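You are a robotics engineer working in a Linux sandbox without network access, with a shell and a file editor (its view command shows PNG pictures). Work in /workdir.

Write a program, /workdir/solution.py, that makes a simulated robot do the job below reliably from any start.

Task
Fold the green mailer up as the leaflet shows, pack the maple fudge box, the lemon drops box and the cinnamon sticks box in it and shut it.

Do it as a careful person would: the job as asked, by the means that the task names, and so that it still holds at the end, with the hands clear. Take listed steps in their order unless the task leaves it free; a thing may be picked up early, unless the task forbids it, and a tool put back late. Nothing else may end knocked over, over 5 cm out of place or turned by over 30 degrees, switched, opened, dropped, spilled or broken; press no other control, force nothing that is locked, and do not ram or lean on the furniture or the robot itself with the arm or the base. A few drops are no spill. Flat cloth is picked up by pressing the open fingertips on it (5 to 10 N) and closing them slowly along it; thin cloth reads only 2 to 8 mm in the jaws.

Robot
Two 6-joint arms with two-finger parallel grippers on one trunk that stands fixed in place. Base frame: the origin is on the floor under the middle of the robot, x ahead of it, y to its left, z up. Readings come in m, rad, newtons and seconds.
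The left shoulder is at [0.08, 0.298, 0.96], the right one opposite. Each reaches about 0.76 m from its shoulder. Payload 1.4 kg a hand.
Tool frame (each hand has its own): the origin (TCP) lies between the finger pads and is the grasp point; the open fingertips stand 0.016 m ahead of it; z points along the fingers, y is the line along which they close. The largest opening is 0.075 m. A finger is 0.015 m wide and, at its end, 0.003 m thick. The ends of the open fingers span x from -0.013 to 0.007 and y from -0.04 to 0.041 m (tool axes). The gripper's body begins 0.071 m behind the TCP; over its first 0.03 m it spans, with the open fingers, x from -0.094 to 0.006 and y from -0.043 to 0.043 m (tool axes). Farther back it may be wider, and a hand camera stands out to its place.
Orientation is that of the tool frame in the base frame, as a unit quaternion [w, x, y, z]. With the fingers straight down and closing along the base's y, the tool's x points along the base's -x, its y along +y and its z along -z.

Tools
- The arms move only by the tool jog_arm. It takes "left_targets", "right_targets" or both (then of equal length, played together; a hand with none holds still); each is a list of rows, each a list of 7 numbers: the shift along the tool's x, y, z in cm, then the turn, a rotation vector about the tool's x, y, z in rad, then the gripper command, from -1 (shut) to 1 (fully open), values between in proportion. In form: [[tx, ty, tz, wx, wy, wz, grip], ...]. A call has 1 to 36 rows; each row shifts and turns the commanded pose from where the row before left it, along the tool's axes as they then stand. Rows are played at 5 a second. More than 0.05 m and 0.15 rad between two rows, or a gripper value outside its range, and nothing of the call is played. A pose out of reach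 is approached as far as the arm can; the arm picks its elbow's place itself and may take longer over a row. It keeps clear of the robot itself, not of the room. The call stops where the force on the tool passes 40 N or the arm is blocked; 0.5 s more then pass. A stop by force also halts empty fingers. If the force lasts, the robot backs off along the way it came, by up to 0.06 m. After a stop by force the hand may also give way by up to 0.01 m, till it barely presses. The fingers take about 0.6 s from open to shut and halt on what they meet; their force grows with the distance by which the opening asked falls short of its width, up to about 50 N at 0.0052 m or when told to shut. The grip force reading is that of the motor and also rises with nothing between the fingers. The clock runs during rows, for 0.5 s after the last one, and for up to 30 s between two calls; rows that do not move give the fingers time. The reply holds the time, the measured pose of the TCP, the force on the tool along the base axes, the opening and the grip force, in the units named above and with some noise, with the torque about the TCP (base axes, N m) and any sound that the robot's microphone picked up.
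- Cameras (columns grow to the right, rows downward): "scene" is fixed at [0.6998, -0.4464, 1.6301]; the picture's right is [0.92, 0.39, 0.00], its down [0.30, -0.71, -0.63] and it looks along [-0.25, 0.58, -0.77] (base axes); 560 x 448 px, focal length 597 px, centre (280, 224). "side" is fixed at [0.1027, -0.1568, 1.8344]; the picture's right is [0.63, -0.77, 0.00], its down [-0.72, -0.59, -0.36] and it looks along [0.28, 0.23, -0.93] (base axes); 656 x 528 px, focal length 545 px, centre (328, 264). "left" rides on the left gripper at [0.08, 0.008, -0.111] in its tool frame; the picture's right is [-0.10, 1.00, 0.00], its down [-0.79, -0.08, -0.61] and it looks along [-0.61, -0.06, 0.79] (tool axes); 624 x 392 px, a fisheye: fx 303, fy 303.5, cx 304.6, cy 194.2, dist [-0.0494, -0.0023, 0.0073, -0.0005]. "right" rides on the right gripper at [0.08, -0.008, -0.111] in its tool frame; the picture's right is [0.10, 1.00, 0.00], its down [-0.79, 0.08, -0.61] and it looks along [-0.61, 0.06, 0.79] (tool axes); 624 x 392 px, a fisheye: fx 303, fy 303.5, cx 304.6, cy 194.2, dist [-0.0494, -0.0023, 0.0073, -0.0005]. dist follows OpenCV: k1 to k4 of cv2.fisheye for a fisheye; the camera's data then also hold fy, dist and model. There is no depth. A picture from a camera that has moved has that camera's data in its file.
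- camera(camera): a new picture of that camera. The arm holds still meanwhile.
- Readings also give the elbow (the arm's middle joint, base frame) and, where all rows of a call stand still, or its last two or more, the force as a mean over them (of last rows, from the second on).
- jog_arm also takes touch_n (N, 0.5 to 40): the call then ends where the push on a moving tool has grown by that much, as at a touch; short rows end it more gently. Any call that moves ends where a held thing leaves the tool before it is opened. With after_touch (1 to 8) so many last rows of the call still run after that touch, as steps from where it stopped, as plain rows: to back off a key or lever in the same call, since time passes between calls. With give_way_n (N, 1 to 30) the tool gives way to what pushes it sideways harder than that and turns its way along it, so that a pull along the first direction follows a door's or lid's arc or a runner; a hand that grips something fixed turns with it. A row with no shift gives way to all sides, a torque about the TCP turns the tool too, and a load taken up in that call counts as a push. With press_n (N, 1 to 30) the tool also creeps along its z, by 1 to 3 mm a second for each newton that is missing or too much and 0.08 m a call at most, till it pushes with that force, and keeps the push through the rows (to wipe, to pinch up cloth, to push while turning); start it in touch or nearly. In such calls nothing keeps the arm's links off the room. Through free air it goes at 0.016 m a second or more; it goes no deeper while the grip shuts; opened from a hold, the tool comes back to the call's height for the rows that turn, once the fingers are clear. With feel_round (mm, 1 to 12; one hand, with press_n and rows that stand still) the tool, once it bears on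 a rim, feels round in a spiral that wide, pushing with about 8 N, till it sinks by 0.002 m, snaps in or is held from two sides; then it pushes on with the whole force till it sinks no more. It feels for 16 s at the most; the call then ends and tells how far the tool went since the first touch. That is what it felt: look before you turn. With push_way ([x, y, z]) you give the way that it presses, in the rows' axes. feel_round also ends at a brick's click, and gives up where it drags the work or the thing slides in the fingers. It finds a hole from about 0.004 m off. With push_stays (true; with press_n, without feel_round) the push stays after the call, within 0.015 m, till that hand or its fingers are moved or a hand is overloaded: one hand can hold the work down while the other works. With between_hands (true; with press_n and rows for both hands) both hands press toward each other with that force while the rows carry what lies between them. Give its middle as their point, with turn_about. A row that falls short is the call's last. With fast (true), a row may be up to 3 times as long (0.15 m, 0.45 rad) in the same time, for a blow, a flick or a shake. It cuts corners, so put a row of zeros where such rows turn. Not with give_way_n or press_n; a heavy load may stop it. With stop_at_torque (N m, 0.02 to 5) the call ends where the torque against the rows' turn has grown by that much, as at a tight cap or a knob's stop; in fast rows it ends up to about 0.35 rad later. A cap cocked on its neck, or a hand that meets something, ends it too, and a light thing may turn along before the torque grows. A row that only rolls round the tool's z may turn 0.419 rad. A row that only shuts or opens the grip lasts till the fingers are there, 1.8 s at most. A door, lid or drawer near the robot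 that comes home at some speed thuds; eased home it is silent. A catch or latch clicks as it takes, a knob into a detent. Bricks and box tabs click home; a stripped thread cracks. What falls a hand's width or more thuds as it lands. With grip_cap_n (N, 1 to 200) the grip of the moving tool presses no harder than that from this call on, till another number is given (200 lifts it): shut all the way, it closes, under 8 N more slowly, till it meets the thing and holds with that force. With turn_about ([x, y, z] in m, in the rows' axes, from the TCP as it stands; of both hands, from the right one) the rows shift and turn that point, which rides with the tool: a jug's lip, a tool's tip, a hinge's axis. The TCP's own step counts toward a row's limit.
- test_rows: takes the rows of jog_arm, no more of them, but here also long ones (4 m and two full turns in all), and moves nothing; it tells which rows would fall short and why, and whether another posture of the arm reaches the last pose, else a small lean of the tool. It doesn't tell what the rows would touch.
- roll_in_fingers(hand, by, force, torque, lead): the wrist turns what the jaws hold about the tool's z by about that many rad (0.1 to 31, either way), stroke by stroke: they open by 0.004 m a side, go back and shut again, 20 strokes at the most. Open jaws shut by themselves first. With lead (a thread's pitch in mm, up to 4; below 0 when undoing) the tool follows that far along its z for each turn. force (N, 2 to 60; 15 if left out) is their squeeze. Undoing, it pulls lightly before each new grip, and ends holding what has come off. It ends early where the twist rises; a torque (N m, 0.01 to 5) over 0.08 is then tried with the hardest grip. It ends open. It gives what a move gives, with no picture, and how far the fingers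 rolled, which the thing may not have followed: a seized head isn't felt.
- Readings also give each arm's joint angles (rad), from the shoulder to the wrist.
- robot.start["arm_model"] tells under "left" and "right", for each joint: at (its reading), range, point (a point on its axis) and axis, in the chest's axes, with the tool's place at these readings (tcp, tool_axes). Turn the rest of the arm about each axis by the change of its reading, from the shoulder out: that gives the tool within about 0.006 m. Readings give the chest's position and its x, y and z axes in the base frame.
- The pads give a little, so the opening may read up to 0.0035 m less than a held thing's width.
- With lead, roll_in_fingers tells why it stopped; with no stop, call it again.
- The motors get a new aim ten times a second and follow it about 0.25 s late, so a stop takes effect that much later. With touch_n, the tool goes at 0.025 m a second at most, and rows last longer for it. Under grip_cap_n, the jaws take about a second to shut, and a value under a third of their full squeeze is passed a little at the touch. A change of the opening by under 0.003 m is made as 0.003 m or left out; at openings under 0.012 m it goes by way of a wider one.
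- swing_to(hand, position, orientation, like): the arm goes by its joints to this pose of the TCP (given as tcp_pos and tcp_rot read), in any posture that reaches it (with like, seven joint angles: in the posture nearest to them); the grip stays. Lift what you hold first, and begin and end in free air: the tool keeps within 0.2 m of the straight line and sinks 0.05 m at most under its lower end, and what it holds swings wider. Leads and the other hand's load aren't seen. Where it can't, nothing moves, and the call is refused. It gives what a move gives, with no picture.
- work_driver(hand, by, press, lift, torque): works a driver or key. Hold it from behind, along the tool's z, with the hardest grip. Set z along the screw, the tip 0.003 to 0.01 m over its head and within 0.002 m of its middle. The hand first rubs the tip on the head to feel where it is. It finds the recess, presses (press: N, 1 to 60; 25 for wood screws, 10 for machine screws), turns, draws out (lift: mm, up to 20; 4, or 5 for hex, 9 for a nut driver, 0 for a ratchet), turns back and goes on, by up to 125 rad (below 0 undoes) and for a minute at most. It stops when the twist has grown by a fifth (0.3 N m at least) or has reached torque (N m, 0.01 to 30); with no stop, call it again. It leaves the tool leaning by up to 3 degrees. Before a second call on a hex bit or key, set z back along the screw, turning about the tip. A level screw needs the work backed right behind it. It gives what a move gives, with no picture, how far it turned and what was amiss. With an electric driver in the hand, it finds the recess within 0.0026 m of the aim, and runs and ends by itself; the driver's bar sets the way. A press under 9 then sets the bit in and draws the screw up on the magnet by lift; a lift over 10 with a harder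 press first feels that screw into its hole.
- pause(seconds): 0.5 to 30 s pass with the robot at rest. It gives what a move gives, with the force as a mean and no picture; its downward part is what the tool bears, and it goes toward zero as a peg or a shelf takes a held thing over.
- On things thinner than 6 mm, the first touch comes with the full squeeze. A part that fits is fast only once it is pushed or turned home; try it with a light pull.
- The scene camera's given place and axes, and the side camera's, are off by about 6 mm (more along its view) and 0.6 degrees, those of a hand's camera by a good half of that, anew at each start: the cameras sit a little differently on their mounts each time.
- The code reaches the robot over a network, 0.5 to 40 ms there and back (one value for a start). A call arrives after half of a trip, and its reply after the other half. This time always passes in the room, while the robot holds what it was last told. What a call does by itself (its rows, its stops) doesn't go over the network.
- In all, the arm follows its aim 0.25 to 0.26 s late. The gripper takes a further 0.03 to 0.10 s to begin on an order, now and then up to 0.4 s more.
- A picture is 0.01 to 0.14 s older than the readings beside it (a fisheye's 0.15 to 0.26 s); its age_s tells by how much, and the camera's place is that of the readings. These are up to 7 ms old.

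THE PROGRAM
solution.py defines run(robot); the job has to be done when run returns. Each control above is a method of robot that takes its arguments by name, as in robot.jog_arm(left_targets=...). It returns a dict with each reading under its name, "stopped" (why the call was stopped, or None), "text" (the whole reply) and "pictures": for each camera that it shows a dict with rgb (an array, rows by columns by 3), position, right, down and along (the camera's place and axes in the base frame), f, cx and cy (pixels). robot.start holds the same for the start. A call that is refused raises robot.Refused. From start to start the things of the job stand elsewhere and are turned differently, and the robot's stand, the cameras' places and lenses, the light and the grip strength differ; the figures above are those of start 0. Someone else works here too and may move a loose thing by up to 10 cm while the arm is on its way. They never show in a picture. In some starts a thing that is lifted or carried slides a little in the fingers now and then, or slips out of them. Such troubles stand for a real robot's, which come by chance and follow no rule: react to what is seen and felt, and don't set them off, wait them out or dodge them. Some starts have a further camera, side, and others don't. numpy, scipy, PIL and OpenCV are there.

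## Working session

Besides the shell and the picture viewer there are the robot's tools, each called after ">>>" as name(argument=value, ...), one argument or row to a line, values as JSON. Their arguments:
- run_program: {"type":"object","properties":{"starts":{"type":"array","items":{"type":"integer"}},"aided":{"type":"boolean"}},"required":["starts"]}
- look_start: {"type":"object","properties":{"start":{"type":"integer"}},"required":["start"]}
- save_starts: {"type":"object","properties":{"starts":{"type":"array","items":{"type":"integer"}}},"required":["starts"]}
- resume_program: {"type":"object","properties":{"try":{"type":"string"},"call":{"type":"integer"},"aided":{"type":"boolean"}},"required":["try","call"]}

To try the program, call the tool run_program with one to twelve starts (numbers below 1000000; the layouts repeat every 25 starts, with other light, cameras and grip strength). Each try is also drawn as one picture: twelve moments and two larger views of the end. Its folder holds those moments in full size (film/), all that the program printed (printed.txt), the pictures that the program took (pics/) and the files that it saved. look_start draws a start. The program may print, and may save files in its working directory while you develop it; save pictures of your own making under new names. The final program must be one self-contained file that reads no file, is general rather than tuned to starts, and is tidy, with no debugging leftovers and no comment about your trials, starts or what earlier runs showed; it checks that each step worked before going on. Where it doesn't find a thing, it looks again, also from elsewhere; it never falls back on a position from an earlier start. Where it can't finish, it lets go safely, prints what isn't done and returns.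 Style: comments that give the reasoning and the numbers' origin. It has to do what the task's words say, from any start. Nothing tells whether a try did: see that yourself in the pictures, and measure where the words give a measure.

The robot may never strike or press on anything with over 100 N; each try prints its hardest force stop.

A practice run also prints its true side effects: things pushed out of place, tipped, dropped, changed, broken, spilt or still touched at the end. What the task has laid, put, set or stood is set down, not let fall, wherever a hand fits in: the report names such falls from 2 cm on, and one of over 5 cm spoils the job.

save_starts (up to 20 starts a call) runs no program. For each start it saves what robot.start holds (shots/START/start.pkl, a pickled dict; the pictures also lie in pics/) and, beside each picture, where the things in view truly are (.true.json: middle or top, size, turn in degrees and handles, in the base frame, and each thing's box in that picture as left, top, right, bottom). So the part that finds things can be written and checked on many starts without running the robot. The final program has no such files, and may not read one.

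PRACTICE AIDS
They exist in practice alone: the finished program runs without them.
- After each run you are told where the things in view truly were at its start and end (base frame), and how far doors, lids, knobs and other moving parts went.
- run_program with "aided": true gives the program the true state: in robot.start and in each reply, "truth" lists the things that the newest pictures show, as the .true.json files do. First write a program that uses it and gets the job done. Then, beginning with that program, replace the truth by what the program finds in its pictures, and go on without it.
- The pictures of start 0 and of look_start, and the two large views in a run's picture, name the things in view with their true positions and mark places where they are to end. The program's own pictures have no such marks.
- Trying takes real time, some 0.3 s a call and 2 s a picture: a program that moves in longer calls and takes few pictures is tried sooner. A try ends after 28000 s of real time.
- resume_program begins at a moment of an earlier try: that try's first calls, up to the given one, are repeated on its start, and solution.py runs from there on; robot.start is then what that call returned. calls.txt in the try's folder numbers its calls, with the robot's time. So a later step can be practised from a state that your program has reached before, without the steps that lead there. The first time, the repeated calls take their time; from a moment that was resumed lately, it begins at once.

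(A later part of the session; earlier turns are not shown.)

```bash
cd /workdir && cat src/j_shut.py src/h_jobs.py
```

```text
# ---------------------------------------------------------------- shutting
def tuck_jobs(m, peak, lean=-62):
    """The jaws take the tuck flap by its edge and fold it; the lid goes back meanwhile, which spares the wrist."""
    jobs, now = [], m.angle('lid')
    for across, first in itertools.product((-75, -60, -45, -30, 30, 45, 60, 75), (10, 35)):
        x, y = np.sign(across) * min(1.5 * abs(across), 30 + abs(across) / 2, 62), np.interp(abs(across), [0, 60, 90], [287, 282, 272])

        def at(a, lid, opening=CARD):
            return gripping(m.bent({'tuck': a, 'lid': lid}), 'tuck', x, y, opening)
        start, end = at(first, now, 0.06).but(point=m.on('tuck', x, y), mailer=m), at(kept(peak), -kept(-lean), 0.06)
        arc = [at(a, np.interp(a, [first, peak], [now, lean])) for a in np.linspace(first, peak, 7)]
        steps = [start.but(back=0.045, touch=()), start, start.but(opening=CARD, shut=True), *arc,
                 at((peak + kept(peak)) / 2, (lean - kept(-lean)) / 2), end.but(opening=CARD, shut=True), end, end.but(back=0.045)]
        options = np.array([tool_axes(turn(-across * DEG * Z) @ -Y, way * Z) for way in (1, -1)])
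        jobs.append(Job(steps, options, 0 * Z, 0.00005 * first))
    return jobs


def wing_jobs(m, side, peak):
    """The side of a finger ploughs a wing in by its edge, where the lever is longest; the hand turns along, and the lid gives way to and fro."""
    s, name, lid = SIDES[side], 'wing ' + side, m.angle('lid')
    options = np.array([hand_axes([-np.sin(inward * DEG), np.cos(inward * DEG), -np.tan(pitch * DEG)], Z, s) @ turn(roll * DEG * Z)
                        for inward in (54, 62, 70) for pitch in (28, 38, 48) for roll in range(0, 360, 20)])
    options = options[(s * options[:, 0, 0] < 0.35) & (s * (turn(-s * 55 * DEG * Z) @ options)[:, 0, 0] < 0.2)]    # a finger's sloping back would catch on the edge

    def at(a, gives=None):
        turned, yields = (np.interp(a, (0, 20, 55, 85, 110, 160), values) for values in ((0, 0, 35, 55, 55, 55), (0, 14, 12, 3, -5, -12)))
        return pushing(m.bent({name: a, 'lid': lid + (yields if gives is None else gives)}), name, s * 144, 186, swing=turn(-s * turned * DEG * Z))
    now, rest = m.angle(name), kept(peak)
    arc = [at(a) for a in np.linspace(now, peak, 2 + int((peak - now) / 20))]
    start, end = at(now - 12).but(mailer=m, aside=s * 0.01 * X, touch=()), at(rest, -4).but(aside=s * 0.018 * X, touch=())
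    steps = [start.but(back=0.03, aside=s * 0.025 * X), start, *arc, at((peak + rest) / 2, -8), at(rest, -4), end, end.but(back=0.045)]
    return [Job(steps, options, SHUT_TIP - 0.028 * Z, 0.003 * options[:, 2, 2] ** 2 + 0.002 * np.abs(options[:, 1, 2]))]


def front_wall_jobs(m):
    """A wall that still leans out may be bent upright by the grip, which keeps the hand off the trunk."""
    options, jobs, now = family(Z, range(-50, 51, 10), [0], Y), [], m.angle('front')
    for x, bend in itertools.product((-50, 50), {0, max(0, 92 - now) * (now < 82)}):
        down = gripping(m.bent({'front': now + bend}), 'front', x, -114, force=-6 * Z)
        around = down.but(opening=0.03 + 0.0016 * bend, force=0 * Z, shut=False, mailer=m)
        jobs.append(Job([around.but(point=down.point + 0.055 * down.mailer.way('front'), touch=()), around, down], options, 0 * Z,
                        0.003 * np.abs(options[:, 0, 2]) + 0.0002 * bend))
    return jobs


def side_wall_jobs(m):
    return [job for side in SIDES if m.angle('outer ' + side) > 80 for job in wall_jobs(m, side)]


def handle_jobs(m):
    """The flat blank can only be dragged, and does not turn along; a raised wall is a handle."""
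    if m.angle('front') < 50:
        return press_jobs(m, [(0, 0), (-130, 0), (130, 0)])
    return side_wall_jobs(m) + front_wall_jobs(m)


def shut_jobs(m):
    """The front finger of the open hand draws the lid forward by the tuck and folds that in; the rear finger then presses the lid down."""
    options, lid, tuck = family(Y, range(-30, 31, 10), [0]), m.angle('lid'), m.angle('tuck')

    def tucking(lid, tuck, tilt, out):
        bent, swing = m.bent({'lid': lid, 'tuck': tuck}), turn(tilt * DEG * X)
        point = bent.on('tuck', 0, 237 + out, -1.5)
        across = (bent.on('lid', 0, 200, -1.5) - point) @ bent.face('lid') / (swing @ Y @ bent.face('lid'))
        return Step(point, np.interp(lid, (5, 35), (FULL_OPEN, across)), bent, ('tuck', 'lid', 'front'), swing=swing)

    def pressing(lid, tuck, tilt, out):
        bent, swing = m.bent({'lid': lid, 'tuck': tuck}), turn(tilt * DEG * X)
        return Step(bent.on('lid', 0, 127.4 + out, -1.5) - FULL_OPEN * swing @ Y, FULL_OPEN, bent, ('lid',), swing=swing)
    arc = [tucking(a, *(np.interp(a, (lid, 5, 20, 35, 48, 58, 70), values) for values in (
        (tuck, 88, 98, 110, 114, 114, 112), (5, 8, 10, 12, 15, 18, 22), (42, 42, 42, 42, 42, 38, 30)))) for a in (lid, (lid + 5) / 2, 5, 20, 35, 48, 58, 70)]
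    start = tucking(lid, tuck - 18, 5, 42).but(mailer=m, touch=())
    down = [pressing(70, 102, 22, 62), pressing(80, 95, 17, 66), pressing(90, 90, 12, 68)]
    steps = [start.but(back=0.04), start, *arc, *down, down[-1].but(back=0.06)]
    return [Job(steps, options, finger_tips(options, -Y) + lowest_corner(options), 0.00005 * from_upright(options))]


# ------------------------------------------------------- the folding strokes
# A crease keeps two thirds of what it was bent beyond 16 degrees, once it has been held
# there for a few seconds. So a wall that is to stand upright is folded nearly flat.
def kept(peak):
    return 0.665 * (peak - 16)


SHUT_TIP = TIP * Z
PINCH_ROLL, OVER_ROLL = 50, 46    # as far as the hand can roll before it meets the table, open and shut
PINCH_PRESS = 18    # N; the fingertip on the crease must not slide while the other one pulls with 9 N


def from_upright(options):
    return np.arccos(np.clip(-options[:, 2, 2], -1, 1)) / DEG


def finger_tips(options, way):
    """Tool points on the tip of that finger which lies in a given direction."""
    return np.sign(options[:, :, 1] @ way)[:, None] * Y + TIP * Z


def lowest_corner(options):
    return 0.005 * np.clip(-20 * options[:, 2, :1], -1, 1) * X


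def pinch_jobs(m, name, spots, touch, over=False):
    """One fingertip stands on a crease, the other takes the panel's edge; the hand then rolls about the crease."""
    way, hinge = PANELS[name].way, PANELS[name].axis
    options = turn(-hinge * 2.3 * DEG) @ family(way, (-8, 0, 8), [0])    # the outer tip is lower by the card's thickness
    tips = finger_tips(options, -way) + lowest_corner(options)
    jobs = []
    for x, y in spots:
        anchor = m.at(x, y, 3)
        steps = [Step(anchor, 0.068, m.bent({name: a}), touch, swing=turn(hinge * a * DEG), force=-force * Z)
                 for a, force in ((0, PINCH_PRESS), (PINCH_ROLL / 2, 11), (PINCH_ROLL, 10))]
        if over:    # the panel ends between the shut jaws, and is folded on from there
            steps += [Step(anchor - 0.002 * way, CARD, m.bent({name: 90 + OVER_ROLL}), touch, swing=turn(hinge * OVER_ROLL * DEG), force=-8 * Z),
                      Step(anchor - 0.006 * way, 0.04, m.bent({name: 80}), touch, back=0.085)]
        else:
            steps += [Step(anchor + 0.03 * Z - 0.02 * way, FULL_OPEN, m.bent({name: kept(PINCH_ROLL)}), swing=steps[-1].swing)]
        jobs.append(Job([Step(anchor + 0.025 * Z, FULL_OPEN, m), *steps], options, tips, 0.0003 * np.abs(options[:, :, 2] @ hinge) / DEG))
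    return jobs


LEVEL_TIPS = np.concatenate([family(turn(a * DEG * Z) @ X, range(-40, 41, 10), [0]) for a in range(0, 180, 15)])


def press_jobs(m, spots):
    """Both fingertips press a flat part of the card on the table."""
    flat = [name for name in PANELS if m.face(name)[2] > 0.99 and m.on(name, *1000 * PANELS[name].middle)[2] < TABLE + 0.008]
    return [Job([Step(m.at(x, y, 50), 0.07, m), Step(m.at(x, y, 3), 0.07, m, (*flat, 'table'), force=-18 * Z)],
                LEVEL_TIPS, SHUT_TIP + lowest_corner(LEVEL_TIPS), 0.00005 * from_upright(LEVEL_TIPS)) for x, y in spots]


def hold_jobs(m, s):
    """The far end of a side strip is out of the other hand's way."""
    return press_jobs(m.bent({'inner L': 0, 'inner R': 0, 'top L': 0, 'top R': 0}), [(s * 200, 0), (s * 190, 15)])


def pushing(m, name, x, y, opening=0.0, touch=(), **more):
    """The fingertip on a panel's outer face, but never in the table."""
    point = np.maximum(m.on(name, x, y, -1.5), [-9, -9, TABLE + 0.006])
    return Step(point, opening, m, (name, 'table', *touch), (PANELS[name], *m.frames[name]), **more)


def gripping(m, name, x, y, opening=CARD, **more):
    """The jaws on both faces of a panel; the options are given as on the flat blank."""
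    return Step(m.on(name, x, y), opening, m, (name,), swing=m.frames[name][0], shut=opening == CARD, **more)


def back_jobs(m, peak):
    """The lid covers the back wall from behind, so a wing serves as the handle that swings both over."""
    jobs, now = [], m.angle('back')
    for (side, s), (first, last) in itertools.product(SIDES.items(), ((20, -12), (35, -20))):
        wing = 'wing ' + side

        def at(a, bend, opening=CARD, **more):
            return gripping(m.bent({'back': a, 'lid': np.interp(a, [now, 60], [m.angle('lid'), -20]), wing: bend}), wing, s * 130, 193, opening, **more)
        start, end = at(now, first, 0.07).but(mailer=m), gripping(m.bent({'back': kept(peak)}), wing, s * 130, 193, 0.07)
        arc = [at(a, np.interp(a, [50, 120], [first, last])) for a in np.linspace(now, peak, 9)]
        steps = [start.but(back=0.05, touch=()), start, *arc, at((peak + kept(peak)) / 2, last / 2), end.but(opening=CARD, shut=True), end, end.but(back=0.05)]
        options = np.array([tool_axes(turn(s * a * DEG * Z) @ (-s * X), way * Z) for a in range(-10, 51, 10) for way in (1, -1)])
        jobs.append(Job(steps, options, 0 * Z, 0.0001 * (first - 20)))
    return jobs


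def lid_jobs(m, peak, slope=92):
    """From above, the grip on a wing can bear down hard enough to fold the back wall nearly flat."""
    jobs, now, rest = [], m.angle('back'), kept(peak)
    for side, s in SIDES.items():
        wing = 'wing ' + side

        def at(a, opening=CARD, force=0):
            return gripping(m.bent({'back': a, 'lid': slope - a, wing: 0}), wing, s * 104, 210, opening, force=-force * unit([s * 0.15, 0, 1]))
        start = at(now, 0.07).but(point=m.on(wing, s * 104, 210), mailer=m)
        arc = [at(a, force=np.interp(a, [95, peak], [0, 12])) for a in np.linspace(now, peak, 8)]
        after = m.bent({'back': rest, 'lid': -kept(peak - slope)})
        end = at(rest, 0.07).but(point=at(rest).point + 0.012 * Y, mailer=after)
        steps = [start.but(back=0.04, touch=()), start, start.but(opening=CARD, shut=True), *arc, at((peak + rest) / 2, force=6), at(rest), end,
                 end.but(point=end.point + s * 0.03 * X, back=0.03, touch=())]
        options = np.array([tool_axes(turn(s * a * DEG * Z) @ (-s * X), way * Z) for a in range(55, 81, 5) for way in (1, -1)])
        jobs.append(Job(steps, options, 0 * Z, 0.01 * np.abs(options[:, 0, 2])))
    return jobs


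def hand_axes(along, camera, s=1):
    """An orientation given for the mailer's right side by the way of the fingers and of the camera; s = -1 mirrors it."""
    along, camera = np.array([along, camera]) * [s, 1, 1]
    return tool_axes(along, np.cross(along, camera))


LEANS = np.array([turn(np.array(v) * 9 * DEG) for v in itertools.product((0, -1, 1), repeat=3)])


def push_job(m, name, peak, keys, spare=16, openings=0.0, touch=()):
    """A fingertip pushes a panel over from its outer face and lets it come back.

    Keys give, for some angles of the panel, the spot on it and the hand's orientation."""
    now, rest = m.angle(name), kept(peak)
    angles, xs, ys, axes = zip(*keys)
    orientation = Slerp(angles, Rotation.from_matrix(axes))

    def at(a):
        x, y, opening = (np.interp(a, angles, np.broadcast_to(values, len(keys))) for values in (xs, ys, openings))
        return pushing(m.bent({name: a}), name, x, y, opening, touch, swing=orientation(np.clip(a, angles[0], angles[-1])).as_matrix())
    start, end = at(now - spare).but(mailer=m, touch=touch), at(rest - spare).but(mailer=m.bent({name: rest}), touch=touch)
    arc = [at(a) for a in np.linspace(now, peak, 2 + int((peak - now) / 20))]
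    steps = [start.but(back=0.045), start, *arc, at((peak + rest) / 2), at(rest), end, end.but(back=0.045)]
    tip = SHUT_TIP - np.sign(axes[0][:, 1] @ m.face(name)) * Y
    lowest = np.min([finger_points(*step.pose(LEANS, tip), step.opening)[..., 2].min(-1) for step in arc], 0)
    scraping = 2 * np.maximum(TABLE + 0.009 - lowest, 0)    # a finger that slides on the table jams
    return Job(steps, LEANS, tip, 0.008 * Rotation.from_matrix(LEANS).magnitude() + scraping, tip_first=arc[-1:])


def front_jobs(m, peak):
    return [push_job(m, 'front', peak, [(a, s * 68, -112, hand_axes([-0.12, 0.1, -0.98], X, s)) for a in (0, 180)]) for s in SIDES.values()]


def ear_jobs(m, name, peak):
    """At first an ear is pushed low down: a higher push tips its wall in, and the ear then jams on the flat strip."""
    s, touch = SIDES[name[-1]], ('floor', 'table', 'outer ' + name[-1])
    m = m.bent({name: min(m.angle(name), -10)})    # a second push comes the same way as the first
    if name.startswith('front'):
        keys = [(-50, 85, [-0.3, 0, -0.95]), (-10, 67, [-0.45, 0.3, -0.84]), (60, 67, [-0.55, 0.3, -0.78]), (110, 88, [-0.62, 0.1, -0.78]),
                (150, 88, [-0.65, -0.13, -0.75])]
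        return [push_job(m, name, peak, [(a, s * 129, -y, hand_axes(along, s * X, s)) for a, y, along in keys], 20, 0.0, touch)]
    # the wing hangs over a back ear: one finger of the open hand reaches in under it
    keys = [(-50, 85, [-0.54, -0.11, -0.83], [-0.72, -0.42, 0.53]), (-10, 67, [-0.38, -0.15, -0.91], [-0.88, -0.22, 0.4]),
            (60, 67, [-0.38, -0.1, -0.92], [-0.88, -0.22, 0.4]), (110, 88, [-0.32, 0.3, -0.9], [-0.8, -0.58, 0.1]),
            (150, 88, [-0.26, 0.59, -0.77], [-0.65, -0.69, -0.31])]
    return [push_job(m, name, peak, [(a, s * 129, y, hand_axes(along, camera, s)) for a, y, along, camera in keys], 20, (0.05, 0.05, 0.05, 0.038, 0.026), touch)]


def nudge_jobs(m, wall):
    """Brings a wall back against the stop that its ears make, from wherever friction has left it."""
    if wall == 'front':
        name, spot, axes = wall, (-60, -112), hand_axes([0.05, 0.1, -1], X)
        states = [{wall: a} for a in (m.angle(wall) - 14, 88, 99)]
    else:
        name, spot, axes = 'wing L', (-130, 185), hand_axes([0.3, 0.1, -0.95], [0.6, -0.8, 0.1])
        states = [{wall: a, 'lid': m.angle('lid') + b} for a, b in ((m.angle(wall) - 8, -5), (88, 4), (91, 22))]
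    start, *arc = (pushing(m.bent(state), name, *spot, swing=axes) for state in states)
    start = start.but(mailer=m, touch=())
    return [Job([start.but(back=0.04), start, *arc, start, start.but(back=0.04)], LEANS, SHUT_TIP, 0.008 * Rotation.from_matrix(LEANS).magnitude())]


# A strip's way up and over: the outer wall's angle, that of top and inner wall together, the spot on
# the inner wall that the one finger pushes (mm), the opening and the hand's lean. The top's crease only
# gives before the inner wall's if the push comes close to both. A fingertip does not slide that way
# under load, so the strip is raised once, let back to where it stays, and taken anew lower down.
STRIP_WAY = ((12, 40, 220, 0, 42), (28, 44, 215, 0, 38), (58, 44, 213, 0, 34), (88, 42, 212, 0, 30),
             (66, 32, 212, 0, 34), (44, 22, 210, 0, 42), (44, 22, 188, 0, 42), (62, 34, 188, 0.03, 32), (80, 38, 188, 0.06, 16),
             (91, 48, 188, FULL_OPEN, 5), (91, 75, 192, FULL_OPEN, 0), (91, 100, 201, FULL_OPEN, 0), (90, 125, 210, FULL_OPEN, 0),
             (89, 140, 215, 0.06, 0), (89, 158, 212, 0.048, 0), (90, 176, 208, 0.036, 0), (90, 180, 205, WALL, 0))


def strip_jobs(m, side):
    """One finger raises a side strip and tips its inner wall over; the other then comes down outside the outer wall."""
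    s, (outer, top, inner) = SIDES[side], (f'{part} {side}' for part in ('outer', 'top', 'inner'))
    ears = {f'{wall} ear {side}': 90 for wall in ('front', 'back')}
    now, touch, jobs = m.angle(inner) + m.angle(top), (outer, top, inner, *ears), []
    options, low = family(X, range(-30, 31, 10), [0]), np.clip(70 * np.sin(now * DEG) - 2, 5, 7)
    for y, tilt in itertools.product((-15, 0, 15), (0, 12)):
        arc = [pushing(m.bent({**ears, outer: a, top: b / 2, inner: b / 2}), inner, s * r, y, opening, touch, swing=turn(s * Y * max(lean, tilt) * DEG))
               for a, b, r, opening, lean in STRIP_WAY]
        if now < 60:    # the fingertip goes in under the inner wall's edge, clear of the table, on which it would jam
            way = [Step(m.at(s * x, y, z), 0, m.bent({inner: b, top: 0}), ('table', inner), None, arc[0].swing)
                   for x, z, b in ((256, low, now), (234, low, max(now, 25)), (224, 17, 40), (214, 32, 55))] + arc
            first = [way[0].but(point=way[0].point + 0.04 * Z, mailer=m, touch=()), way[0].but(point=m.at(s * 256, y, -2), force=-3 * Z)]
        else:    # a strip that has come undone is still curled: the outer finger raises it by its outer wall
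            way = []
            for a, opening, lean in [(a, FULL_OPEN, 45) for a in np.linspace(max(m.angle(outer) - 15, 8), 91, 5)] + [(91, 0.062, 20), (91, 0.052, tilt)]:
                bent, swing = m.bent({**ears, outer: a, inner: m.angle(inner) + 20 * (lean < 20)}), turn(s * Y * lean * DEG)
                way.append(Step(bent.on(outer, s * 152, y, -1.5) - s * opening * swing @ X, opening, bent, ('table', *touch), None, swing))
            way += arc[-4:]
            first = [way[0].but(back=0.06, mailer=m, touch=()), way[0]]
        steps = [*first, *way, Step(arc[-1].point + [-s * 0.01, 0, 0.065], 0.03, arc[-1].mailer)]
        jobs.append(Job(steps, options, finger_tips(options, -s * X), 0.00005 * from_upright(options) + 0.002 * (tilt > 0)))
    return jobs


def wall_jobs(m, side):
    """The jaws take a finished side wall from above: the mailer's best handle."""
    strip = [f'{part} {side}' for part in ('outer', 'top', 'inner', 'front ear', 'back ear')]
    options = family(X, range(-40, 41, 10), [0])
    jobs = []
    for y in (0, -25, -40):
        down = Step(m.at(SIDES[side] * 90, y, 50), WALL, m, strip, force=-6 * Z, shut=True)
        around = down.but(opening=0.035, force=0 * Z, shut=False)
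        jobs.append(Job([around.but(point=down.point + 0.06 * Z, touch=()), around, down], options, 0 * Z, 0.00005 * from_upright(options)))
    return jobs
```

```bash
cd /workdir && cat src/d_mailer.py | sed -n 45,120p; cat src/l_watch.py
```

```text
        return (self.normals @ flat.reshape(-1, 3).T - self.limits[:, None]).max(0).reshape(flat.shape[:-1])


PANELS = {name: Panel(*v) for name, v in cut_blank().items()}
CREASES = list(PANELS)[1:]
INDEX = {name: 6 + k for k, name in enumerate(CREASES)}
SUBTREE = {name: [name] for name in PANELS}    # each panel with all that hangs on it
for _name in CREASES[::-1]:
    SUBTREE[PANELS[_name].parent] += SUBTREE[_name]
TRAY = np.array([0.096, 0.06, 0.075])    # half length, half width and height with the walls up


class Mailer:
    """Its state: the floor's shift and turn (x, y, z, tilt, tilt, yaw) and each crease's angle."""

    def __init__(self, state):
        self.state = np.array(state, float)
        self.yaw, self.place = self.state[5], self.state[[0, 1, 5]]
        self.axes = turn(self.yaw * Z)
        self.origin = np.r_[self.state[:2], TABLE]
        self.frames = {'floor': (turn([*self.state[3:5], 0]) @ self.axes, self.origin + (self.state[2] + CARD / 2) * Z)}
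        for name in CREASES:
            panel = PANELS[name]
            R, t = self.frames[panel.parent]
            folded = R @ turn(panel.axis * self.state[INDEX[name]])
            self.frames[name] = folded, t + (R - folded) @ panel.crease

    def angle(self, name):
        return self.state[INDEX[name]] / DEG

    def bent(self, angles):
        state = self.state.copy()
        for name, angle in angles.items():
            state[INDEX[name]] = angle * DEG
        return Mailer(state)

    def placed(self, place=(0, 0, 0)):
        """The same shape, level on the table at another x, y and yaw; at zero, in its own frame."""
        return Mailer([*place[:2], 0, 0, 0, place[2], *self.state[6:]])

    def at(self, x, y, z):
        """A point given in mm from the floor's middle, z from the table."""
        return self.origin + self.axes @ [x, y, z] / 1000

    def on(self, name, x, y, z=0):
        """A point of a panel, given in mm as on the flat blank, z from the card's middle."""
        R, t = self.frames[name]
        return t + R @ [x, y, z] / 1000

    def way(self, name):
        return self.frames[name][0] @ PANELS[name].way

    def face(self, name):
        """The normal of the panel's inner face, which is up on the flat blank."""
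        return self.frames[name][0][:, 2]

    def hinge(self, name):
        return self.frames[name][0] @ PANELS[name].axis

    def gap(self, points, names):
        columns = points.reshape(-1, 3).T
        gap = np.full(columns.shape[1], 1.0)
        for name in names:
            (R, t), panel = self.frames[name], PANELS[name]
            ways = np.vstack([panel.normals, Z]) @ R.T
            d = ways @ columns - (ways @ t + np.r_[panel.limits, 0])[:, None]
            a, b = d[:-1].max(0), np.abs(d[-1]) - CARD / 2
            gap = np.minimum(gap, np.sqrt(np.maximum(a, 0) ** 2 + np.maximum(b, 0) ** 2) + np.minimum(np.maximum(a, b), 0))
        return gap.reshape(points.shape[:-1])

    def rims(self, names=PANELS):
        return np.vstack([PANELS[name].rim @ self.frames[name][0].T + self.frames[name][1] for name in names])


# ------------------------------------------------------------------ looking
FIXED = ('scene', 'side')
# High postures from which the hands' cameras sweep the table: azimuth and wrist pitch of the left arm.
LOOK_ROUND = [((0.5, 1.3), (-0.4, 1.3)), ((1.1, 1.1), (0.05, 0.9))]


class Watcher(Worker):
    """Keeps track of where things are."""

    def __init__(self, robot):
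        super().__init__(robot)
        self.boxes = [Box(name) for name in BOXES]

    def look_round(self, postures):
        views = []
        for hand, s in zip(HANDS, (1, -1)):
            self.park(other(hand))
            for azimuth, pitch in postures:
                self.travel(hand, np.r_[s * azimuth, PARK[hand][1:3], pitch, 0, 0])
                views += self.views([hand])
            self.park(hand)
        return self.views(FIXED) + views

    def adopt(self, views, reach, yaws):
        """Searches each view for the mailer, and fits them one by one, the clearest first. Gives those that fit."""
        finds = [find_mailer([view], self.mailer, reach, yaws) for view in views]
        order, fitting = np.argsort([-score for score, _ in finds]), []
        for k, value, size in zip((0, 1, 5), finds[order[0]][1], (0.02, 0.02, 0.1)):
            self.eyes.reset(k, value, size)
        for k in order:
            fit = self.eyes.fit([views[k]])
            if fit.matches and fit.found.sum() > 40:
                self.eyes.accept(fit.state, fit.spread)
                fitting.append(views[k])
        for view in views:
            view.place(self.eyes.state)
        return fitting

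    def survey(self):
        """Finds the blank, the leaflet, the boxes on their board and the table's edge."""
        views = []
        self.eyes.reset(0, 0.4, 0.4)    # the middle of what the arms can reach
        for postures in LOOK_ROUND:
            views += self.look_round(postures)
            if len(self.adopt(views, 0.45, np.arange(-180, 180, 8) * DEG)) < 2:
                continue
            mailer = self.mailer
            seen, leaflet = find_leaflet(views, mailer)
            _, near = max((find_box(views, box, mailer.place, 0.55, [ON_BOARD]) for box in self.boxes[1:]), key=lambda found: found[0])
            _, board = find_board(views, near)
            finds = [find_box(views, box, board, 0.16, [ON_BOARD]) for box in self.boxes]
            print('survey', round(seen, 2), [round(f[0], 2) for f in finds])    #D
            if min(seen, *(score for score, _ in finds)) > 0.6:
                break
        else:
            raise Failed('the mailer, its leaflet or a box is not to be seen')
        half = np.array([*BOARD[:2], 0]) / 2 + [0.003, 0.003, 0]
        self.room.blocks.update(leaflet=leaflet_block(leaflet), board=(np.r_[board[:2], TABLE], axes_of(board), -half, half + BOARD[2] * Z))
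        for box, (_, place) in zip(self.boxes, finds):
            self.put(box, place)
        # the board lies square to the table, and the leaflet faces the front edge
        self.room.edges = find_table_edges(views, mailer, board[2] + np.pi * round((leaflet[2] - board[2]) / np.pi))
        self.room.cleared = mailer.place

    def stack_top(self, box):
        return TABLE + CARD + BOX_HEIGHT * sum(b.packed for b in self.boxes if b is not box)

    def put(self, box, place):
        """Notes where a box is, which also tells what it lies on."""
        middle, (origin, axes, low, high) = np.r_[place[:2], TABLE + 0.001], self.room.blocks['board']
        box.packed = box_gap(middle, -TRAY * [0.6, 0.6, 0], TRAY * [0.6, 0.6, 1], self.mailer.origin, self.mailer.axes) < 0
        box.place, box.bottom = place, self.stack_top(box) if box.packed else ON_BOARD if box_gap(middle, low, high, origin, axes) < 0 else TABLE
        self.room.blocks[box.name] = box.block()
        if box.packed:
            del self.room.blocks[box.name]

    def calibrate(self):
        """Close views of the flat blank tell each camera's seat on its hand, and how far the joints are from their readings."""
        for hand in HANDS:
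            seated = False
            for x, y, spare in ((0, 60, False), (0, 130, True), (0, 0, True), (-110, -60, False), (110, -60, False)):
                if not (seated and spare) and self.view_from([hand], self.mailer.at(x, y, 0), [0.2, 0.23], *(() if x else (-0.1, 0.015))):
                    views = self.views([hand])
                    seated = seated or self.eyes.fit_fingers(views[0])
                    if not self.check(views):
                        self.inspect(hand, {})
            print('fingers', hand, seated)    #D
            self.park(hand)

    def check(self, views):
        """Corrects the arms and the mailer by pictures, if they show it about where it should be."""
        self.eyes.loosen(0.0007, 0.2)
        fit = self.eyes.fit(views)
        if fit.matches:
            self.eyes.accept(fit.state, fit.spread)
        return fit.matches

    def aim(self, stroke):
        """Has a look from where the hand is, and aims its stroke anew."""
        views = self.views([stroke.hand])
        seen = self.check(views) or self.check(views + self.views(FIXED))
        if not seen or np.abs((self.mailer.place - stroke.place) / [0.015, 0.015, 0.08]).max() > 1:
            raise Moved('the mailer is not where it was')
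        stroke.place = self.mailer.place

    def take(self, stroke):
        self.begin(stroke)
        self.aim(stroke)

    def judge(self, views, result):
        """The best fit among the shapes between the last known one and that which a stroke should have left."""
        before, fits = {name: self.mailer.angle(name) for name in result}, []
        span = max([abs(result[name] - before[name]) for name in result], default=0)
        for share in np.linspace(1, 0, 1 + int(np.ceil(span / 22))):
            guess = self.eyes.fork()
            for name in result:
                size = 0.5 if name.startswith('top') else np.clip(abs(result[name] - before[name]) / 2, 4, 10)
                guess.expect({name: before[name] + share * (result[name] - before[name])}, size)
            guess.rest(self.holder)
            fits.append(guess.fit(views))
            fits[-1].score += 5 * (share == 1)    # most strokes do what they should
            if fits[0].matches and all(map(fits[0].sure_of, list(result)[:1])):
                break
        return max(fits, key=lambda fit: fit.score)

    def inspect(self, hand, result):
        """Sees how the mailer stands after a stroke: first from where the hand is, then from better places."""
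        self.eyes.stir(result)
        known, main, best = self.eyes, list(result)[:1], None
        for k, aim in enumerate((None, 0.2, 0.45, 0.05)):
            if best:
                self.eyes = known.fork()    # the arm goes round the likeliest shape
                self.eyes.state[MAILER] = best.state[MAILER] if best.matches else self.mailer.bent(result).state
                target = np.mean([self.mailer.on(name, *1000 * PANELS[name].middle) for name in (*main, *main, 'floor')], 0)
                try:
                    hand = self.view_from(self.free_hands(), target, [0.25, 0.3], aim, 0.01) or hand
                finally:
                    self.eyes = known
            if not (best and best.matches):
                fixed = self.views(FIXED)
            views = fixed + self.views([hand])
            best = self.judge(views, result)
            if not best.matches:
                best = max(best, self.find_again(views, result), key=lambda fit: fit.score)
            self.judged(k, best, main)    #D
            if best.matches and (k > 1 or all(map(best.sure_of, main))):
                return self.eyes.accept(best.state, best.spread)
        raise Failed('the mailer is not to be recognised')

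    def find_again(self, views, result):
        """Searches as far round the mailer's last place as someone may have moved it."""
        known, fits = self.eyes, []
        for shape in (known.mailer, known.mailer.bent(result))[:1 + bool(result)]:
            for view in views:
                view.place(known.state)
            self.eyes = known.fork()
            self.eyes.moved_to(find_mailer(views, shape, 0.15, shape.yaw + np.arange(-48, 49, 6) * DEG)[1])
            fits.append(self.judge(views, result))
            self.eyes = known
        return max(fits, key=lambda fit: fit.score)

    def locate(self, box):
        """Looks for a box where it should be, then as far round as it may have been moved, then all over the table."""
        for reach in (0.03, 0.15, 0.5):
            if reach > 0.2:
                views = self.look_round(LOOK_ROUND[0])
            else:
                hand = self.view_from(HANDS, np.r_[box.place[:2], box.bottom], [0.25 + reach / 2, 0.3 + reach / 2], 0.2, 0.02)
                views = self.views([hand, *FIXED])
            score, place = find_box(views, box, box.place, reach, [box.bottom] if reach < 0.1 else [TABLE, ON_BOARD, self.stack_top(box)], self.room)
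            print('   locate', box.name, reach, round(score, 2))    #D
            if score > 0.5:
                break
        else:
            raise Failed(f'the {box.name} box is not to be seen')
        self.put(box, place)

    def aim_at(self, box, stroke):
        """Has a look from above a box, and aims the stroke anew."""
        views = self.views([stroke.hand])
        score, place = find_box(views, box, box.place, 0.11, [box.bottom], self.room)
        score, place = fit_box(views[0], box, place if score > 0.55 else box.place)
        place[2] += np.pi * round((stroke.place[2] - place[2]) / np.pi)
        self.aimed(box, score, place)    #D
        if score < 0.15 or np.linalg.norm((place - stroke.place) / [0.028, 0.028, 0.3]) > 1:
            raise Moved('it is not where it was')
        box.place = stroke.place = place
```

```bash
cd /workdir && cat src/dbg.py x_run.py t6.py lib.py
```

```text
import pickle
np.set_printoptions(precision=3, suppress=True, linewidth=200, formatter={'float':lambda v:f'{v:.4g}' if abs(v)>1e-4 else '0'})
LOG=[]; PREV={}
class Spy:
    def __init__(s,robot): s.robot=robot; s.start=robot.start; s.Refused=robot.Refused; s.last=robot.start; s.truth={}; s.note(robot.start); s.n=0; s.keys=set()
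    def note(s,r):
        for t in r.get('truth') or []: s.truth[t['name']]=t
    def __getattr__(s,k):
        f=getattr(s.robot,k)
        def g(**kw):
            r=f(**kw); s.note(r); s.n+=1
            for a in r:
                if a not in s.start and a not in s.keys and a not in('taken','left_mean force','right_mean force') and not any(x in a for x in('allow a turn','stopped in','out of reach','stops so far')): say('  KEY',s.n,a[:60],str(r[a])[:80]); s.keys.update([a] if 'mean' in a or a in('stopped','text') else [])
            if 'left_tcp_pos' in r: s.last={a:b for a,b in r.items() if a not in('pictures','truth','text')}
            LOG.append(dict(call=k,n=s.n,kw=kw if k=='camera' else None,r=s.last,truth=dict(s.truth),fresh=[t['name'] for t in r.get('truth') or []],pic=r['pictures'][kw['camera']] if k=='camera' else None,text=r.get('text','')[-300:] if k!='camera' else ''))
            return r
        return g
    def ang(s): return {k[13:]:t['now'] for k,t in s.truth.items() if 'now' in t and abs(t['now'])>0.3}
    def frame(s):
        m=s.truth['green mailer']; return np.array([*m['centre'][:2],0.75]),turn([0,0,m['yaw']*DEG])
def savelog(): pickle.dump(LOG,open('log.pkl','wb'))
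def tname(n):
    s={'L':'left ','R':'right '}.get(n[-1],''); n=n[:-2] if s else n
    return 'green mailer '+s+{'front':'front wall','back':'back wall','tuck':'tuck flap','wing':'lid wing','outer':'outer wall','top':'wall top','inner':'inner wall'}.get(n,n)
def true_mailer(tr,fresh=None):
    m=tr['green mailer']; st=np.zeros(6+len(CREASES)); st[:2]=m['centre'][:2]; st[5]=m['yaw']*DEG
    for n in CREASES:
        if tname(n) in tr: st[INDEX[n]]=tr[tname(n)]['now']*DEG
    if fresh:
        ax=turn(st[5]*Z); get=lambda n,k:np.array(tr[tname(n)][k]); has=lambda n:tname(n) in fresh
        def el(n,sg):
            a=ax.T@get(n,'axis')*(-SIDES[n[-1]]); a=a*sg; return np.arctan2(a[2],a[1]*sg)
        for wall,sg in(('back',1),('front',-1)):
            for sd in 'LR':
                if not has(wall) and has(f'{wall} ear {sd}'): st[INDEX[wall]]=el(f'{wall} ear {sd}',sg)
        if not(has('back') or has('back ear L') or has('back ear R')) and has('lid'):
            a=ax.T@(get('lid','pivot')-[*st[:2],TABLE+.0015]); st[INDEX['back']]=np.arctan2(a[2],a[1]-.0566)
        for sd in 'LR':
            if not has('lid') and has('wing '+sd): st[INDEX['lid']]=(el('wing '+sd,1)+1)%(2*np.pi)-1-st[INDEX['back']]
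        for n in ('front','back','lid'):
            if not has(n): tr[tname(n)]={**tr.get(tname(n),{}),'now':round(st[INDEX[n]]/DEG,1)}
        M=Mailer(st); A=[];B=[]
        for n in CREASES:
            if tname(n) in fresh:
                P=PANELS[n]; R,t=M.frames[n]; v=t+R@(P.crease+P.axis*dot(P.middle-P.crease,P.axis))
                if n[:-2] in('outer','top','inner') or n in('front','back','lid','tuck'): A.append(v[:2]-st[:2]); B.append(np.array(tr[tname(n)]['pivot'][:2])-st[:2])
        if A:
            A=np.array(A);B=np.array(B); st[5]+=np.sum(A[:,0]*B[:,1]-A[:,1]*B[:,0])/(np.sum(A*A)+0.004)
    return Mailer(st)
def tm(robot): return true_mailer(robot.truth,LOG[-1]['fresh'] if LOG else [t['name'] for t in robot.start.get('truth') or []])
def angs(robot):
    t=tm(robot); fr=LOG[-1]['fresh'] if LOG else []; ab=lambda n:n.replace('front ear ','fe').replace('back ear ','be').replace(' ','')
    ch=[n for n in CREASES if abs(t.angle(n)-PREV.get(n,0))>1.5]; PREV.update({n:t.angle(n) for n in ch})
    return ' '.join(f"{ab(n)}{'=' if tname(n) in fr else '~'}{t.angle(n):.0f}" for n in ch)+(f" TILT{robot.truth['green mailer']['tilt']}" if robot.truth['green mailer']['tilt']>1 else '')
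def cmp(w,tag=''):
    t=tm(w.robot); m=w.mailer; fr=LOG[-1]['fresh']
    print(tag,'n',w.robot.n,'pose err',((m.state[:2]-t.state[:2])*1000).round(1),round((m.yaw-t.yaw)/DEG,1),{n:(round(t.angle(n),1),round(m.angle(n),1)) for n in CREASES if tname(n) in fr and abs(m.angle(n)-t.angle(n))>1.5})
def sync(w,pose=True):
    t=tm(w.robot)
    fr=LOG[-1]['fresh'] if LOG else [x['name'] for x in w.robot.start.get('truth') or []]
    for n in CREASES: w.eyes.expect({n:t.angle(n)},0.5 if tname(n) in fr else 4)
    if pose:
        for k,s in ((0,0.0007),(1,0.0007),(5,0.003)): w.eyes.reset(k,t.state[k],s)
def loc(w,p): m=w.mailer; return (m.axes.T@(p-m.origin)*1000).round(1)
NOTES=[]
def say(*a):
    NOTES.append(' '.join(map(str,a)))
_print=print
def print(*a,**k):
    say(*a)
    if str(a[0]).startswith(('While','FAILED','Trace','calls','Not','The')): _print(*a,**k)
def _note(w,tag,stroke,step):
    A=w.arms[stroke.hand]; ax=turn(stroke.place[2]*Z); extra=[]
    if 'green mailer' in w.robot.truth:
        t=tm(w.robot); m=w.mailer; extra=[angs(w.robot),*(['moved',mv.round(0)] if np.abs(mv:=np.r_[loc(w,t.origin)[:2],(t.yaw-m.yaw)/DEG]).max()>1.5 else [])]
    say(f'  {w.robot.n} {tag}: off',(-ax.T@w.miss(stroke,step)*1000).round(0),*(['rot',ro.round(0)] if np.abs(ro:=ax.T@turn_of(A.pose()[1]@stroke.pose(step)[1].T)/DEG).max()>2.5 else []),*(['w',round(A.width*1000,1)] if A.width>0.0005 else []),'F',(ax.T@A.load).round(0),*(['Ft',ft.round(0)] if np.abs(ft:=ax.T@np.linalg.solve(jacobian(stroke.hand,A.q_read).T,A.trim*STIFFNESS)[:3]).max()>2.5 else []),*extra)
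Worker.note=_note
def _played(w,paths):
    for key in w.reply:
        if 'hand out of reach' in key: print(key[:10], key[58:], w.reply[key])
    for hand in paths:
        a = w.arms[hand]; e = np.linalg.norm(a.sent[0] - a.pose_read[0]); dq = inverse(hand, *a.sent) - a.q_read
        if w.reply['stopped']: print('  lag', hand, round(e * 1000), dq.round(2))
    if w.reply['stopped']: print('Stopped:', w.reply['stopped'][:70])
Body.played=_played
_views=Worker.views
def _v(w,cameras):
    V=_views(w,cameras); import sys
    for v,l in zip(V,LOG[-len(V):]):
        l['ctx']=dict(by=[sys._getframe(k).f_code.co_name for k in (1,2,3)],arms={h:dict(a.__dict__) for h,a in w.arms.items()},state=w.eyes.state.copy(),spread=w.eyes.spread.astype(np.float32),held=w.holder and w.holder.hand,info=getattr(w,'info',None))
    return V
Worker.views=_v
def true_box(tr,n):
    b=Box(n); t=tr[n+' box']; b.place=np.array([*t['centre'][:2],t['yaw']*DEG]); b.bottom=t['centre'][2]-0.008; return b
def snap(w,*c):
    for n in c or ('scene',): w.picture(n)
def ckpt(w,name,**extra):
    w.clock=w.reply.get('clock',0)
    d=dict(arms={h:dict(a.__dict__) for h,a in w.arms.items()},eyes={k:v for k,v in w.eyes.__dict__.items() if k!='arms'},room=dict(w.room.__dict__),truth=w.robot.truth,n=w.robot.n,extra=extra,
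           boxes=[dict(b.__dict__) for b in w.boxes],holder=w.holder and saveS(w.holder),w={k:v for k,v in w.__dict__.items() if k not in('robot','arms','eyes','room','reply','seen','boxes','holder')})
    pickle.dump(d,open(f'ck_{name}.pkl','wb')); say('CKPT',name,'call',w.robot.n,'clock',w.reply.get('clock'),'wall',round(time.time()-T0))
CK=[]; T0=time.time()
def restore(w):
    import base64
    d=min((pickle.loads(base64.b64decode(c)) for c in CK),key=lambda d:sum(np.linalg.norm(d['arms'][h]['pose_read'][0]-w.arms[h].pose_read[0]) for h in HANDS)+abs(d['w'].get('clock',0)-w.robot.start['clock'])*1e-4)
    for h,a in w.arms.items(): a.__dict__.update(d['arms'][h])
    for b,x in zip(w.boxes,d['boxes']): b.__dict__.update(x)
    w.eyes.__dict__.update(d['eyes']); w.room.__dict__.update(d['room']); w.__dict__.update(d['w']); w.robot.truth={**d['truth'],**w.robot.truth}; w.robot.n=d['n']; w.holder=d['holder'] and loadS(d['holder']); shim(w)
    return d['extra']
def run(robot):
    robot=Spy(robot); w=Packer(robot)
    try: main(w)
    except Failed as e: print('FAILED',e)
    except Exception:
        import traceback; print(traceback.format_exc())
    finally:
        try: w.hands_off()
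        except Exception:
            import traceback; print(traceback.format_exc())
        print('calls',robot.n,'wall',round(time.time()-T0),'cpu',round(time.process_time())); savelog(); open('notes.txt','w').write('\n'.join(NOTES)+'\n')
def whole(w,until=None):
    T=[('survey',w.survey),('calib',w.calibrate)]
    for s,folds in (('F',FRONT),('A',WALLS),('B',RIGHT_SIDE),('C',None),('D',LID)):
        if folds:
            T+=[(s,lambda f=folds:w.make_room_for(f))]+[(f'{s}{k}',lambda f=f,l=folds[k+1:]:w.make(f,l)) for k,f in enumerate(folds)]+[(s+'r',w.release)]
        else: T+=[(s,lambda:w.relocate(packing_places,w.boxes))]+[(f'C{k}',lambda k=k:w.pack(w.boxes[k],k)) for k in range(3)]
    T+=[('end',lambda:[[w.park(h) for h in HANDS],w.wait(3),w.inspect('left',{'lid':w.mailer.angle('lid')}),w.make(LID[-1],[]),print('The END')])]
    at=restore(w)['at'] if CK else 'survey'
    for name,f in T[[n for n,_ in T].index(at):]:
        ckpt(w,name,at=name)
        if name==until: break
        f()
def saveS(S):
    return dict(hand=S.hand,R=S.R,tip=S.tip,shift=S.shift,place=S.place,score=S.score,steps=[{**vars(s),'mailer':s.mailer.state,'against':None} for s in S.steps])
def loadS(d):
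    S=Stroke.__new__(Stroke); S.__dict__.update(d); S.steps=[Step(**{**s,'mailer':Mailer(s['mailer'])}) for s in d['steps']]; return S
VERBOSE=False
def need(ok):
    if not ok: raise Failed('need')
def shim(w):
    if not w.room.edges and hasattr(w.room,'edge'): w.room.edges=[w.room.edge]
    if 'board' in w.room.blocks:
        for b in w.boxes:
            if b.place is not None and not b.packed: w.put(b,b.place)
def verr(w,st):
    t=tm(w.robot); m=Mailer(st[MAILER]); fr=LOG[-1]['fresh']; ab=lambda n:n.replace('front ear ','fe').replace('back ear ','be').replace(' ','')
    return str(((m.place-t.place)*[1e3,1e3,1/DEG]).round())+' '+' '.join(f"{ab(n)}:{t.angle(n):.0f}>{m.angle(n):.0f}" for n in CREASES if abs(t.angle(n)-m.angle(n))>4 and tname(n) in fr and n[:3]!='top')
def judged(w,k,f,main):
    if w.robot.truth: say(f"   {w.robot.n} see{k} {f.found.sum()}/{len(f.found)}{'' if f.matches else ' NO'}{'' if all(map(f.sure_of,main)) else ' ??'}",[f'{n} {f.state[INDEX[n]]/DEG:.0f}' for n in main],verr(w,f.state),'|',angs(w.robot))
    else: say(f"   {w.robot.n} see{k} {f.found.sum()}/{len(f.found)}{'' if f.matches else ' NO'}{'' if all(map(f.sure_of,main)) else ' ??'}",[f'{n} {f.state[INDEX[n]]/DEG:.0f}' for n in main])
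def aimed(w,box,score,p):
    if not w.robot.truth: return
    b=true_box(w.robot.truth,box.name); say('     aim',round(score,2),((p-b.place)[:2]*1000).round(1),round(((p[2]-b.place[2])/DEG+90)%180-90,1))
Watcher.judged,Watcher.aimed=judged,aimed
_check,_inspect,_locate=Watcher.check,Watcher.inspect,Watcher.locate
def check(w,views):
    h=views[0].name; rel=lambda:loc(w,w.arms[h].pose()[0]); b=rel(); ok=_check(w,views); say('   look',w.robot.n,h,len(views),'' if ok else 'NO MATCH',(rel()-b).round(0),verr(w,w.eyes.state) if w.robot.truth else ''); return ok
def inspect(w,hand,result):
    w.info=dict(before=w.eyes.state.copy(),result=result); _inspect(w,hand,result); w.info=None
def locate(w,box):
    w.info=dict(box=box.name); _locate(w,box); w.info=None
    if w.robot.truth: b=true_box(w.robot.truth,box.name); say('    ',w.robot.n,box.name,box.packed,'true',loc(w,np.r_[b.place[:2],b.bottom]),round((b.place[2]-w.mailer.yaw)/DEG),'tilt',w.robot.truth[box.name+' box']['tilt'],'err',((box.place-b.place)[:2]*1000).round())
Watcher.check,Watcher.inspect,Watcher.locate=check,inspect,locate
def main(w): whole(w)
from feas import *
def pl(p): return f'({p[0]:.2f},{p[1]:.2f},{p[2]/DEG:.0f})'
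def reloc(r,m,places):
    for k,p in enumerate(places):
        legs=plan_slide(r,m,p)
        if legs is not None: return m.placed(p),(pl(p)+(f'k{k}' if k else '')+''.join(l[0].hand[0].upper() for l in legs) if legs else '')
    return None,''
def room_for(r,m,folds):
    for n in sorted({len(folds),(len(folds)+1)//2,1})[::-1]:
        q,s=reloc(r,m,folding_places(r,m,folds[:n]))
        if q: return q,s+(f'n{n}' if n<len(folds) else '')+' '
    return m.placed([.35,.2,-1.5]),'FAIL '
for i in map(int,sys.argv[1:]):
    t=truth(i); r=room_of(t); m=FLAT.placed(r.cleared); out=[pl(m.place)]
    boxes=[true_box(t,n) for n in BOXES]
    for name,folds in (('F',FRONT),('A',WALLS),('B',RIGHT_SIDE),('C',None),('D',LID)):
        t0=time.time()
        if folds:
            m,s=room_for(r,m,folds)
            for k,f in enumerate(folds):
                for _ in range(2):
                    sh=m.placed(); q,a,b=best_pair(r,f.jobs(sh),f.holds and f.holds(sh),m.place,f.hands)
                    if a or _: break
                    m,x=room_for(r,m,folds[k:]); s+=' '+x
                s+=(a.hand[0]+f'{q*1000:.0f}' if a else '?'); m=m.bent(f.result)
        else:
            q,s=reloc(r,m,packing_places(r,m,boxes)); m=q or m
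            for lv,b in enumerate(boxes):
                x=Transfer(m,b,lv).plan(r,m); s+=(x[0].hand[0]+f'{x[0].score*1000:.0f}'+('' if x[2] else '*')) if x else '?'; r=r.without(b.name)
        out.append(f'{name} {s} {time.time()-t0:.0f}s')
    print(i,' | '.join(out),flush=True)
import glob as _g
for _f in sorted(_g.glob('/workdir/src/[a-w]_*.py'))+['/workdir/src/dbg.py']: exec(compile(open(_f).read(),_f,'exec'))
from tt import truth,start
from sheet import load,sheet,rdir
def overlay(view,M,k=2):
    im=cv2.resize(view.data['rgb'],None,fx=k,fy=k,interpolation=cv2.INTER_CUBIC); e=Edges(view,M)
    o,fd=e.find(view,np.full(len(e.far),3.0))
    for u,f,g in zip(e.pixels,e.kind,fd): cv2.circle(im,(int((u[0]+.5)*k),int((u[1]+.5)*k)),2 if g else 3,[(255,0,255),(255,255,0),(0,255,255)][f] if g else (255,0,0),-1)
    return im
_JI=Job.__init__
def _ji(self,steps,options,tips,*a,**k):
    self.all=(options,np.broadcast_to(tips,(len(options),3))); _JI(self,steps,options,tips,*a,**k)
Job.__init__=_ji
def why(job,n=3):
    O,T=job.all; S=np.array([hand_room(*s.pose(O,T),s.opening,s.mailer,s.touch) for s in job.steps]); print('best per step',(S.max(1)*1000).round(0))
    for k in np.argsort(-S.min(0))[:n]:
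        print(' z',O[k][:,2].round(2),'x',O[k][:,0].round(2),(S[:,k]*1000).round(0))
        s=job.steps[S[:,k].argmin()]; p,R=s.pose(O[k],T[k]); c=p+HAND_BALLS[:,:3]@R.T; f=finger_points(p,R,s.opening)
        out={}
        for nme in PANELS:
            a=(s.mailer.gap(c,[nme])-HAND_BALLS[:,3]); b=min(s.mailer.gap(f,[nme]).min(),finger_gap((s.mailer.rims([nme])-p)@R,s.opening).min())
            if a.min()<0.008: out[nme+' ball%d'%a.argmin()]=round(a.min()*1000)
            if b<0.004: out[nme]=round(b*1000)
        print('   ',out,'table',round((f[:,2].min()-TABLE)*1000),round(((c[:,2]-HAND_BALLS[:,3]).min()-TABLE)*1000))
def reach(job,r,hand,P,n=2,rest=None):
    "per step: joint room (rad) and clearance (mm) of the best options"
    Q=np.array([inverse(hand,*to_room(P,p,R)) for p,R in job.poses]); J=joint_room(Q)
    C=np.array([r.clearance(hand,q,s.opening,rest,s.mailer,P) for q,s in zip(Q,job.steps)])
    for k in np.argsort(-C.min(0))[:n]:
        i=C[:,k].argmin(); print(hand,'z',job.options[k][:,2].round(2),'x',job.options[k][:,0].round(2),(C[:,k]*1000).round(0),'q',Q[i,k].round(2))
print=_print

def fromck(run,name):
    d=pickle.load(open(f'{rdir(run)}/ck_{name}.pkl','rb')); w=Packer.__new__(Packer); w.arms={}
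    for h,x in d['arms'].items(): a=Arm.__new__(Arm); a.__dict__.update(x); w.arms[h]=a
    w.eyes=Tracker(w.arms); w.eyes.__dict__.update(d['eyes']); w.room=Room(); w.room.__dict__.update(d['room']); w.__dict__.update(d['w'])
    w.boxes=[]
    for x in d['boxes']: b=Box(x['name']); b.__dict__.update(x); w.boxes.append(b)
    w.holder=d['holder'] and loadS(d['holder']); w.truth=d['truth']; shim(w); return w
```

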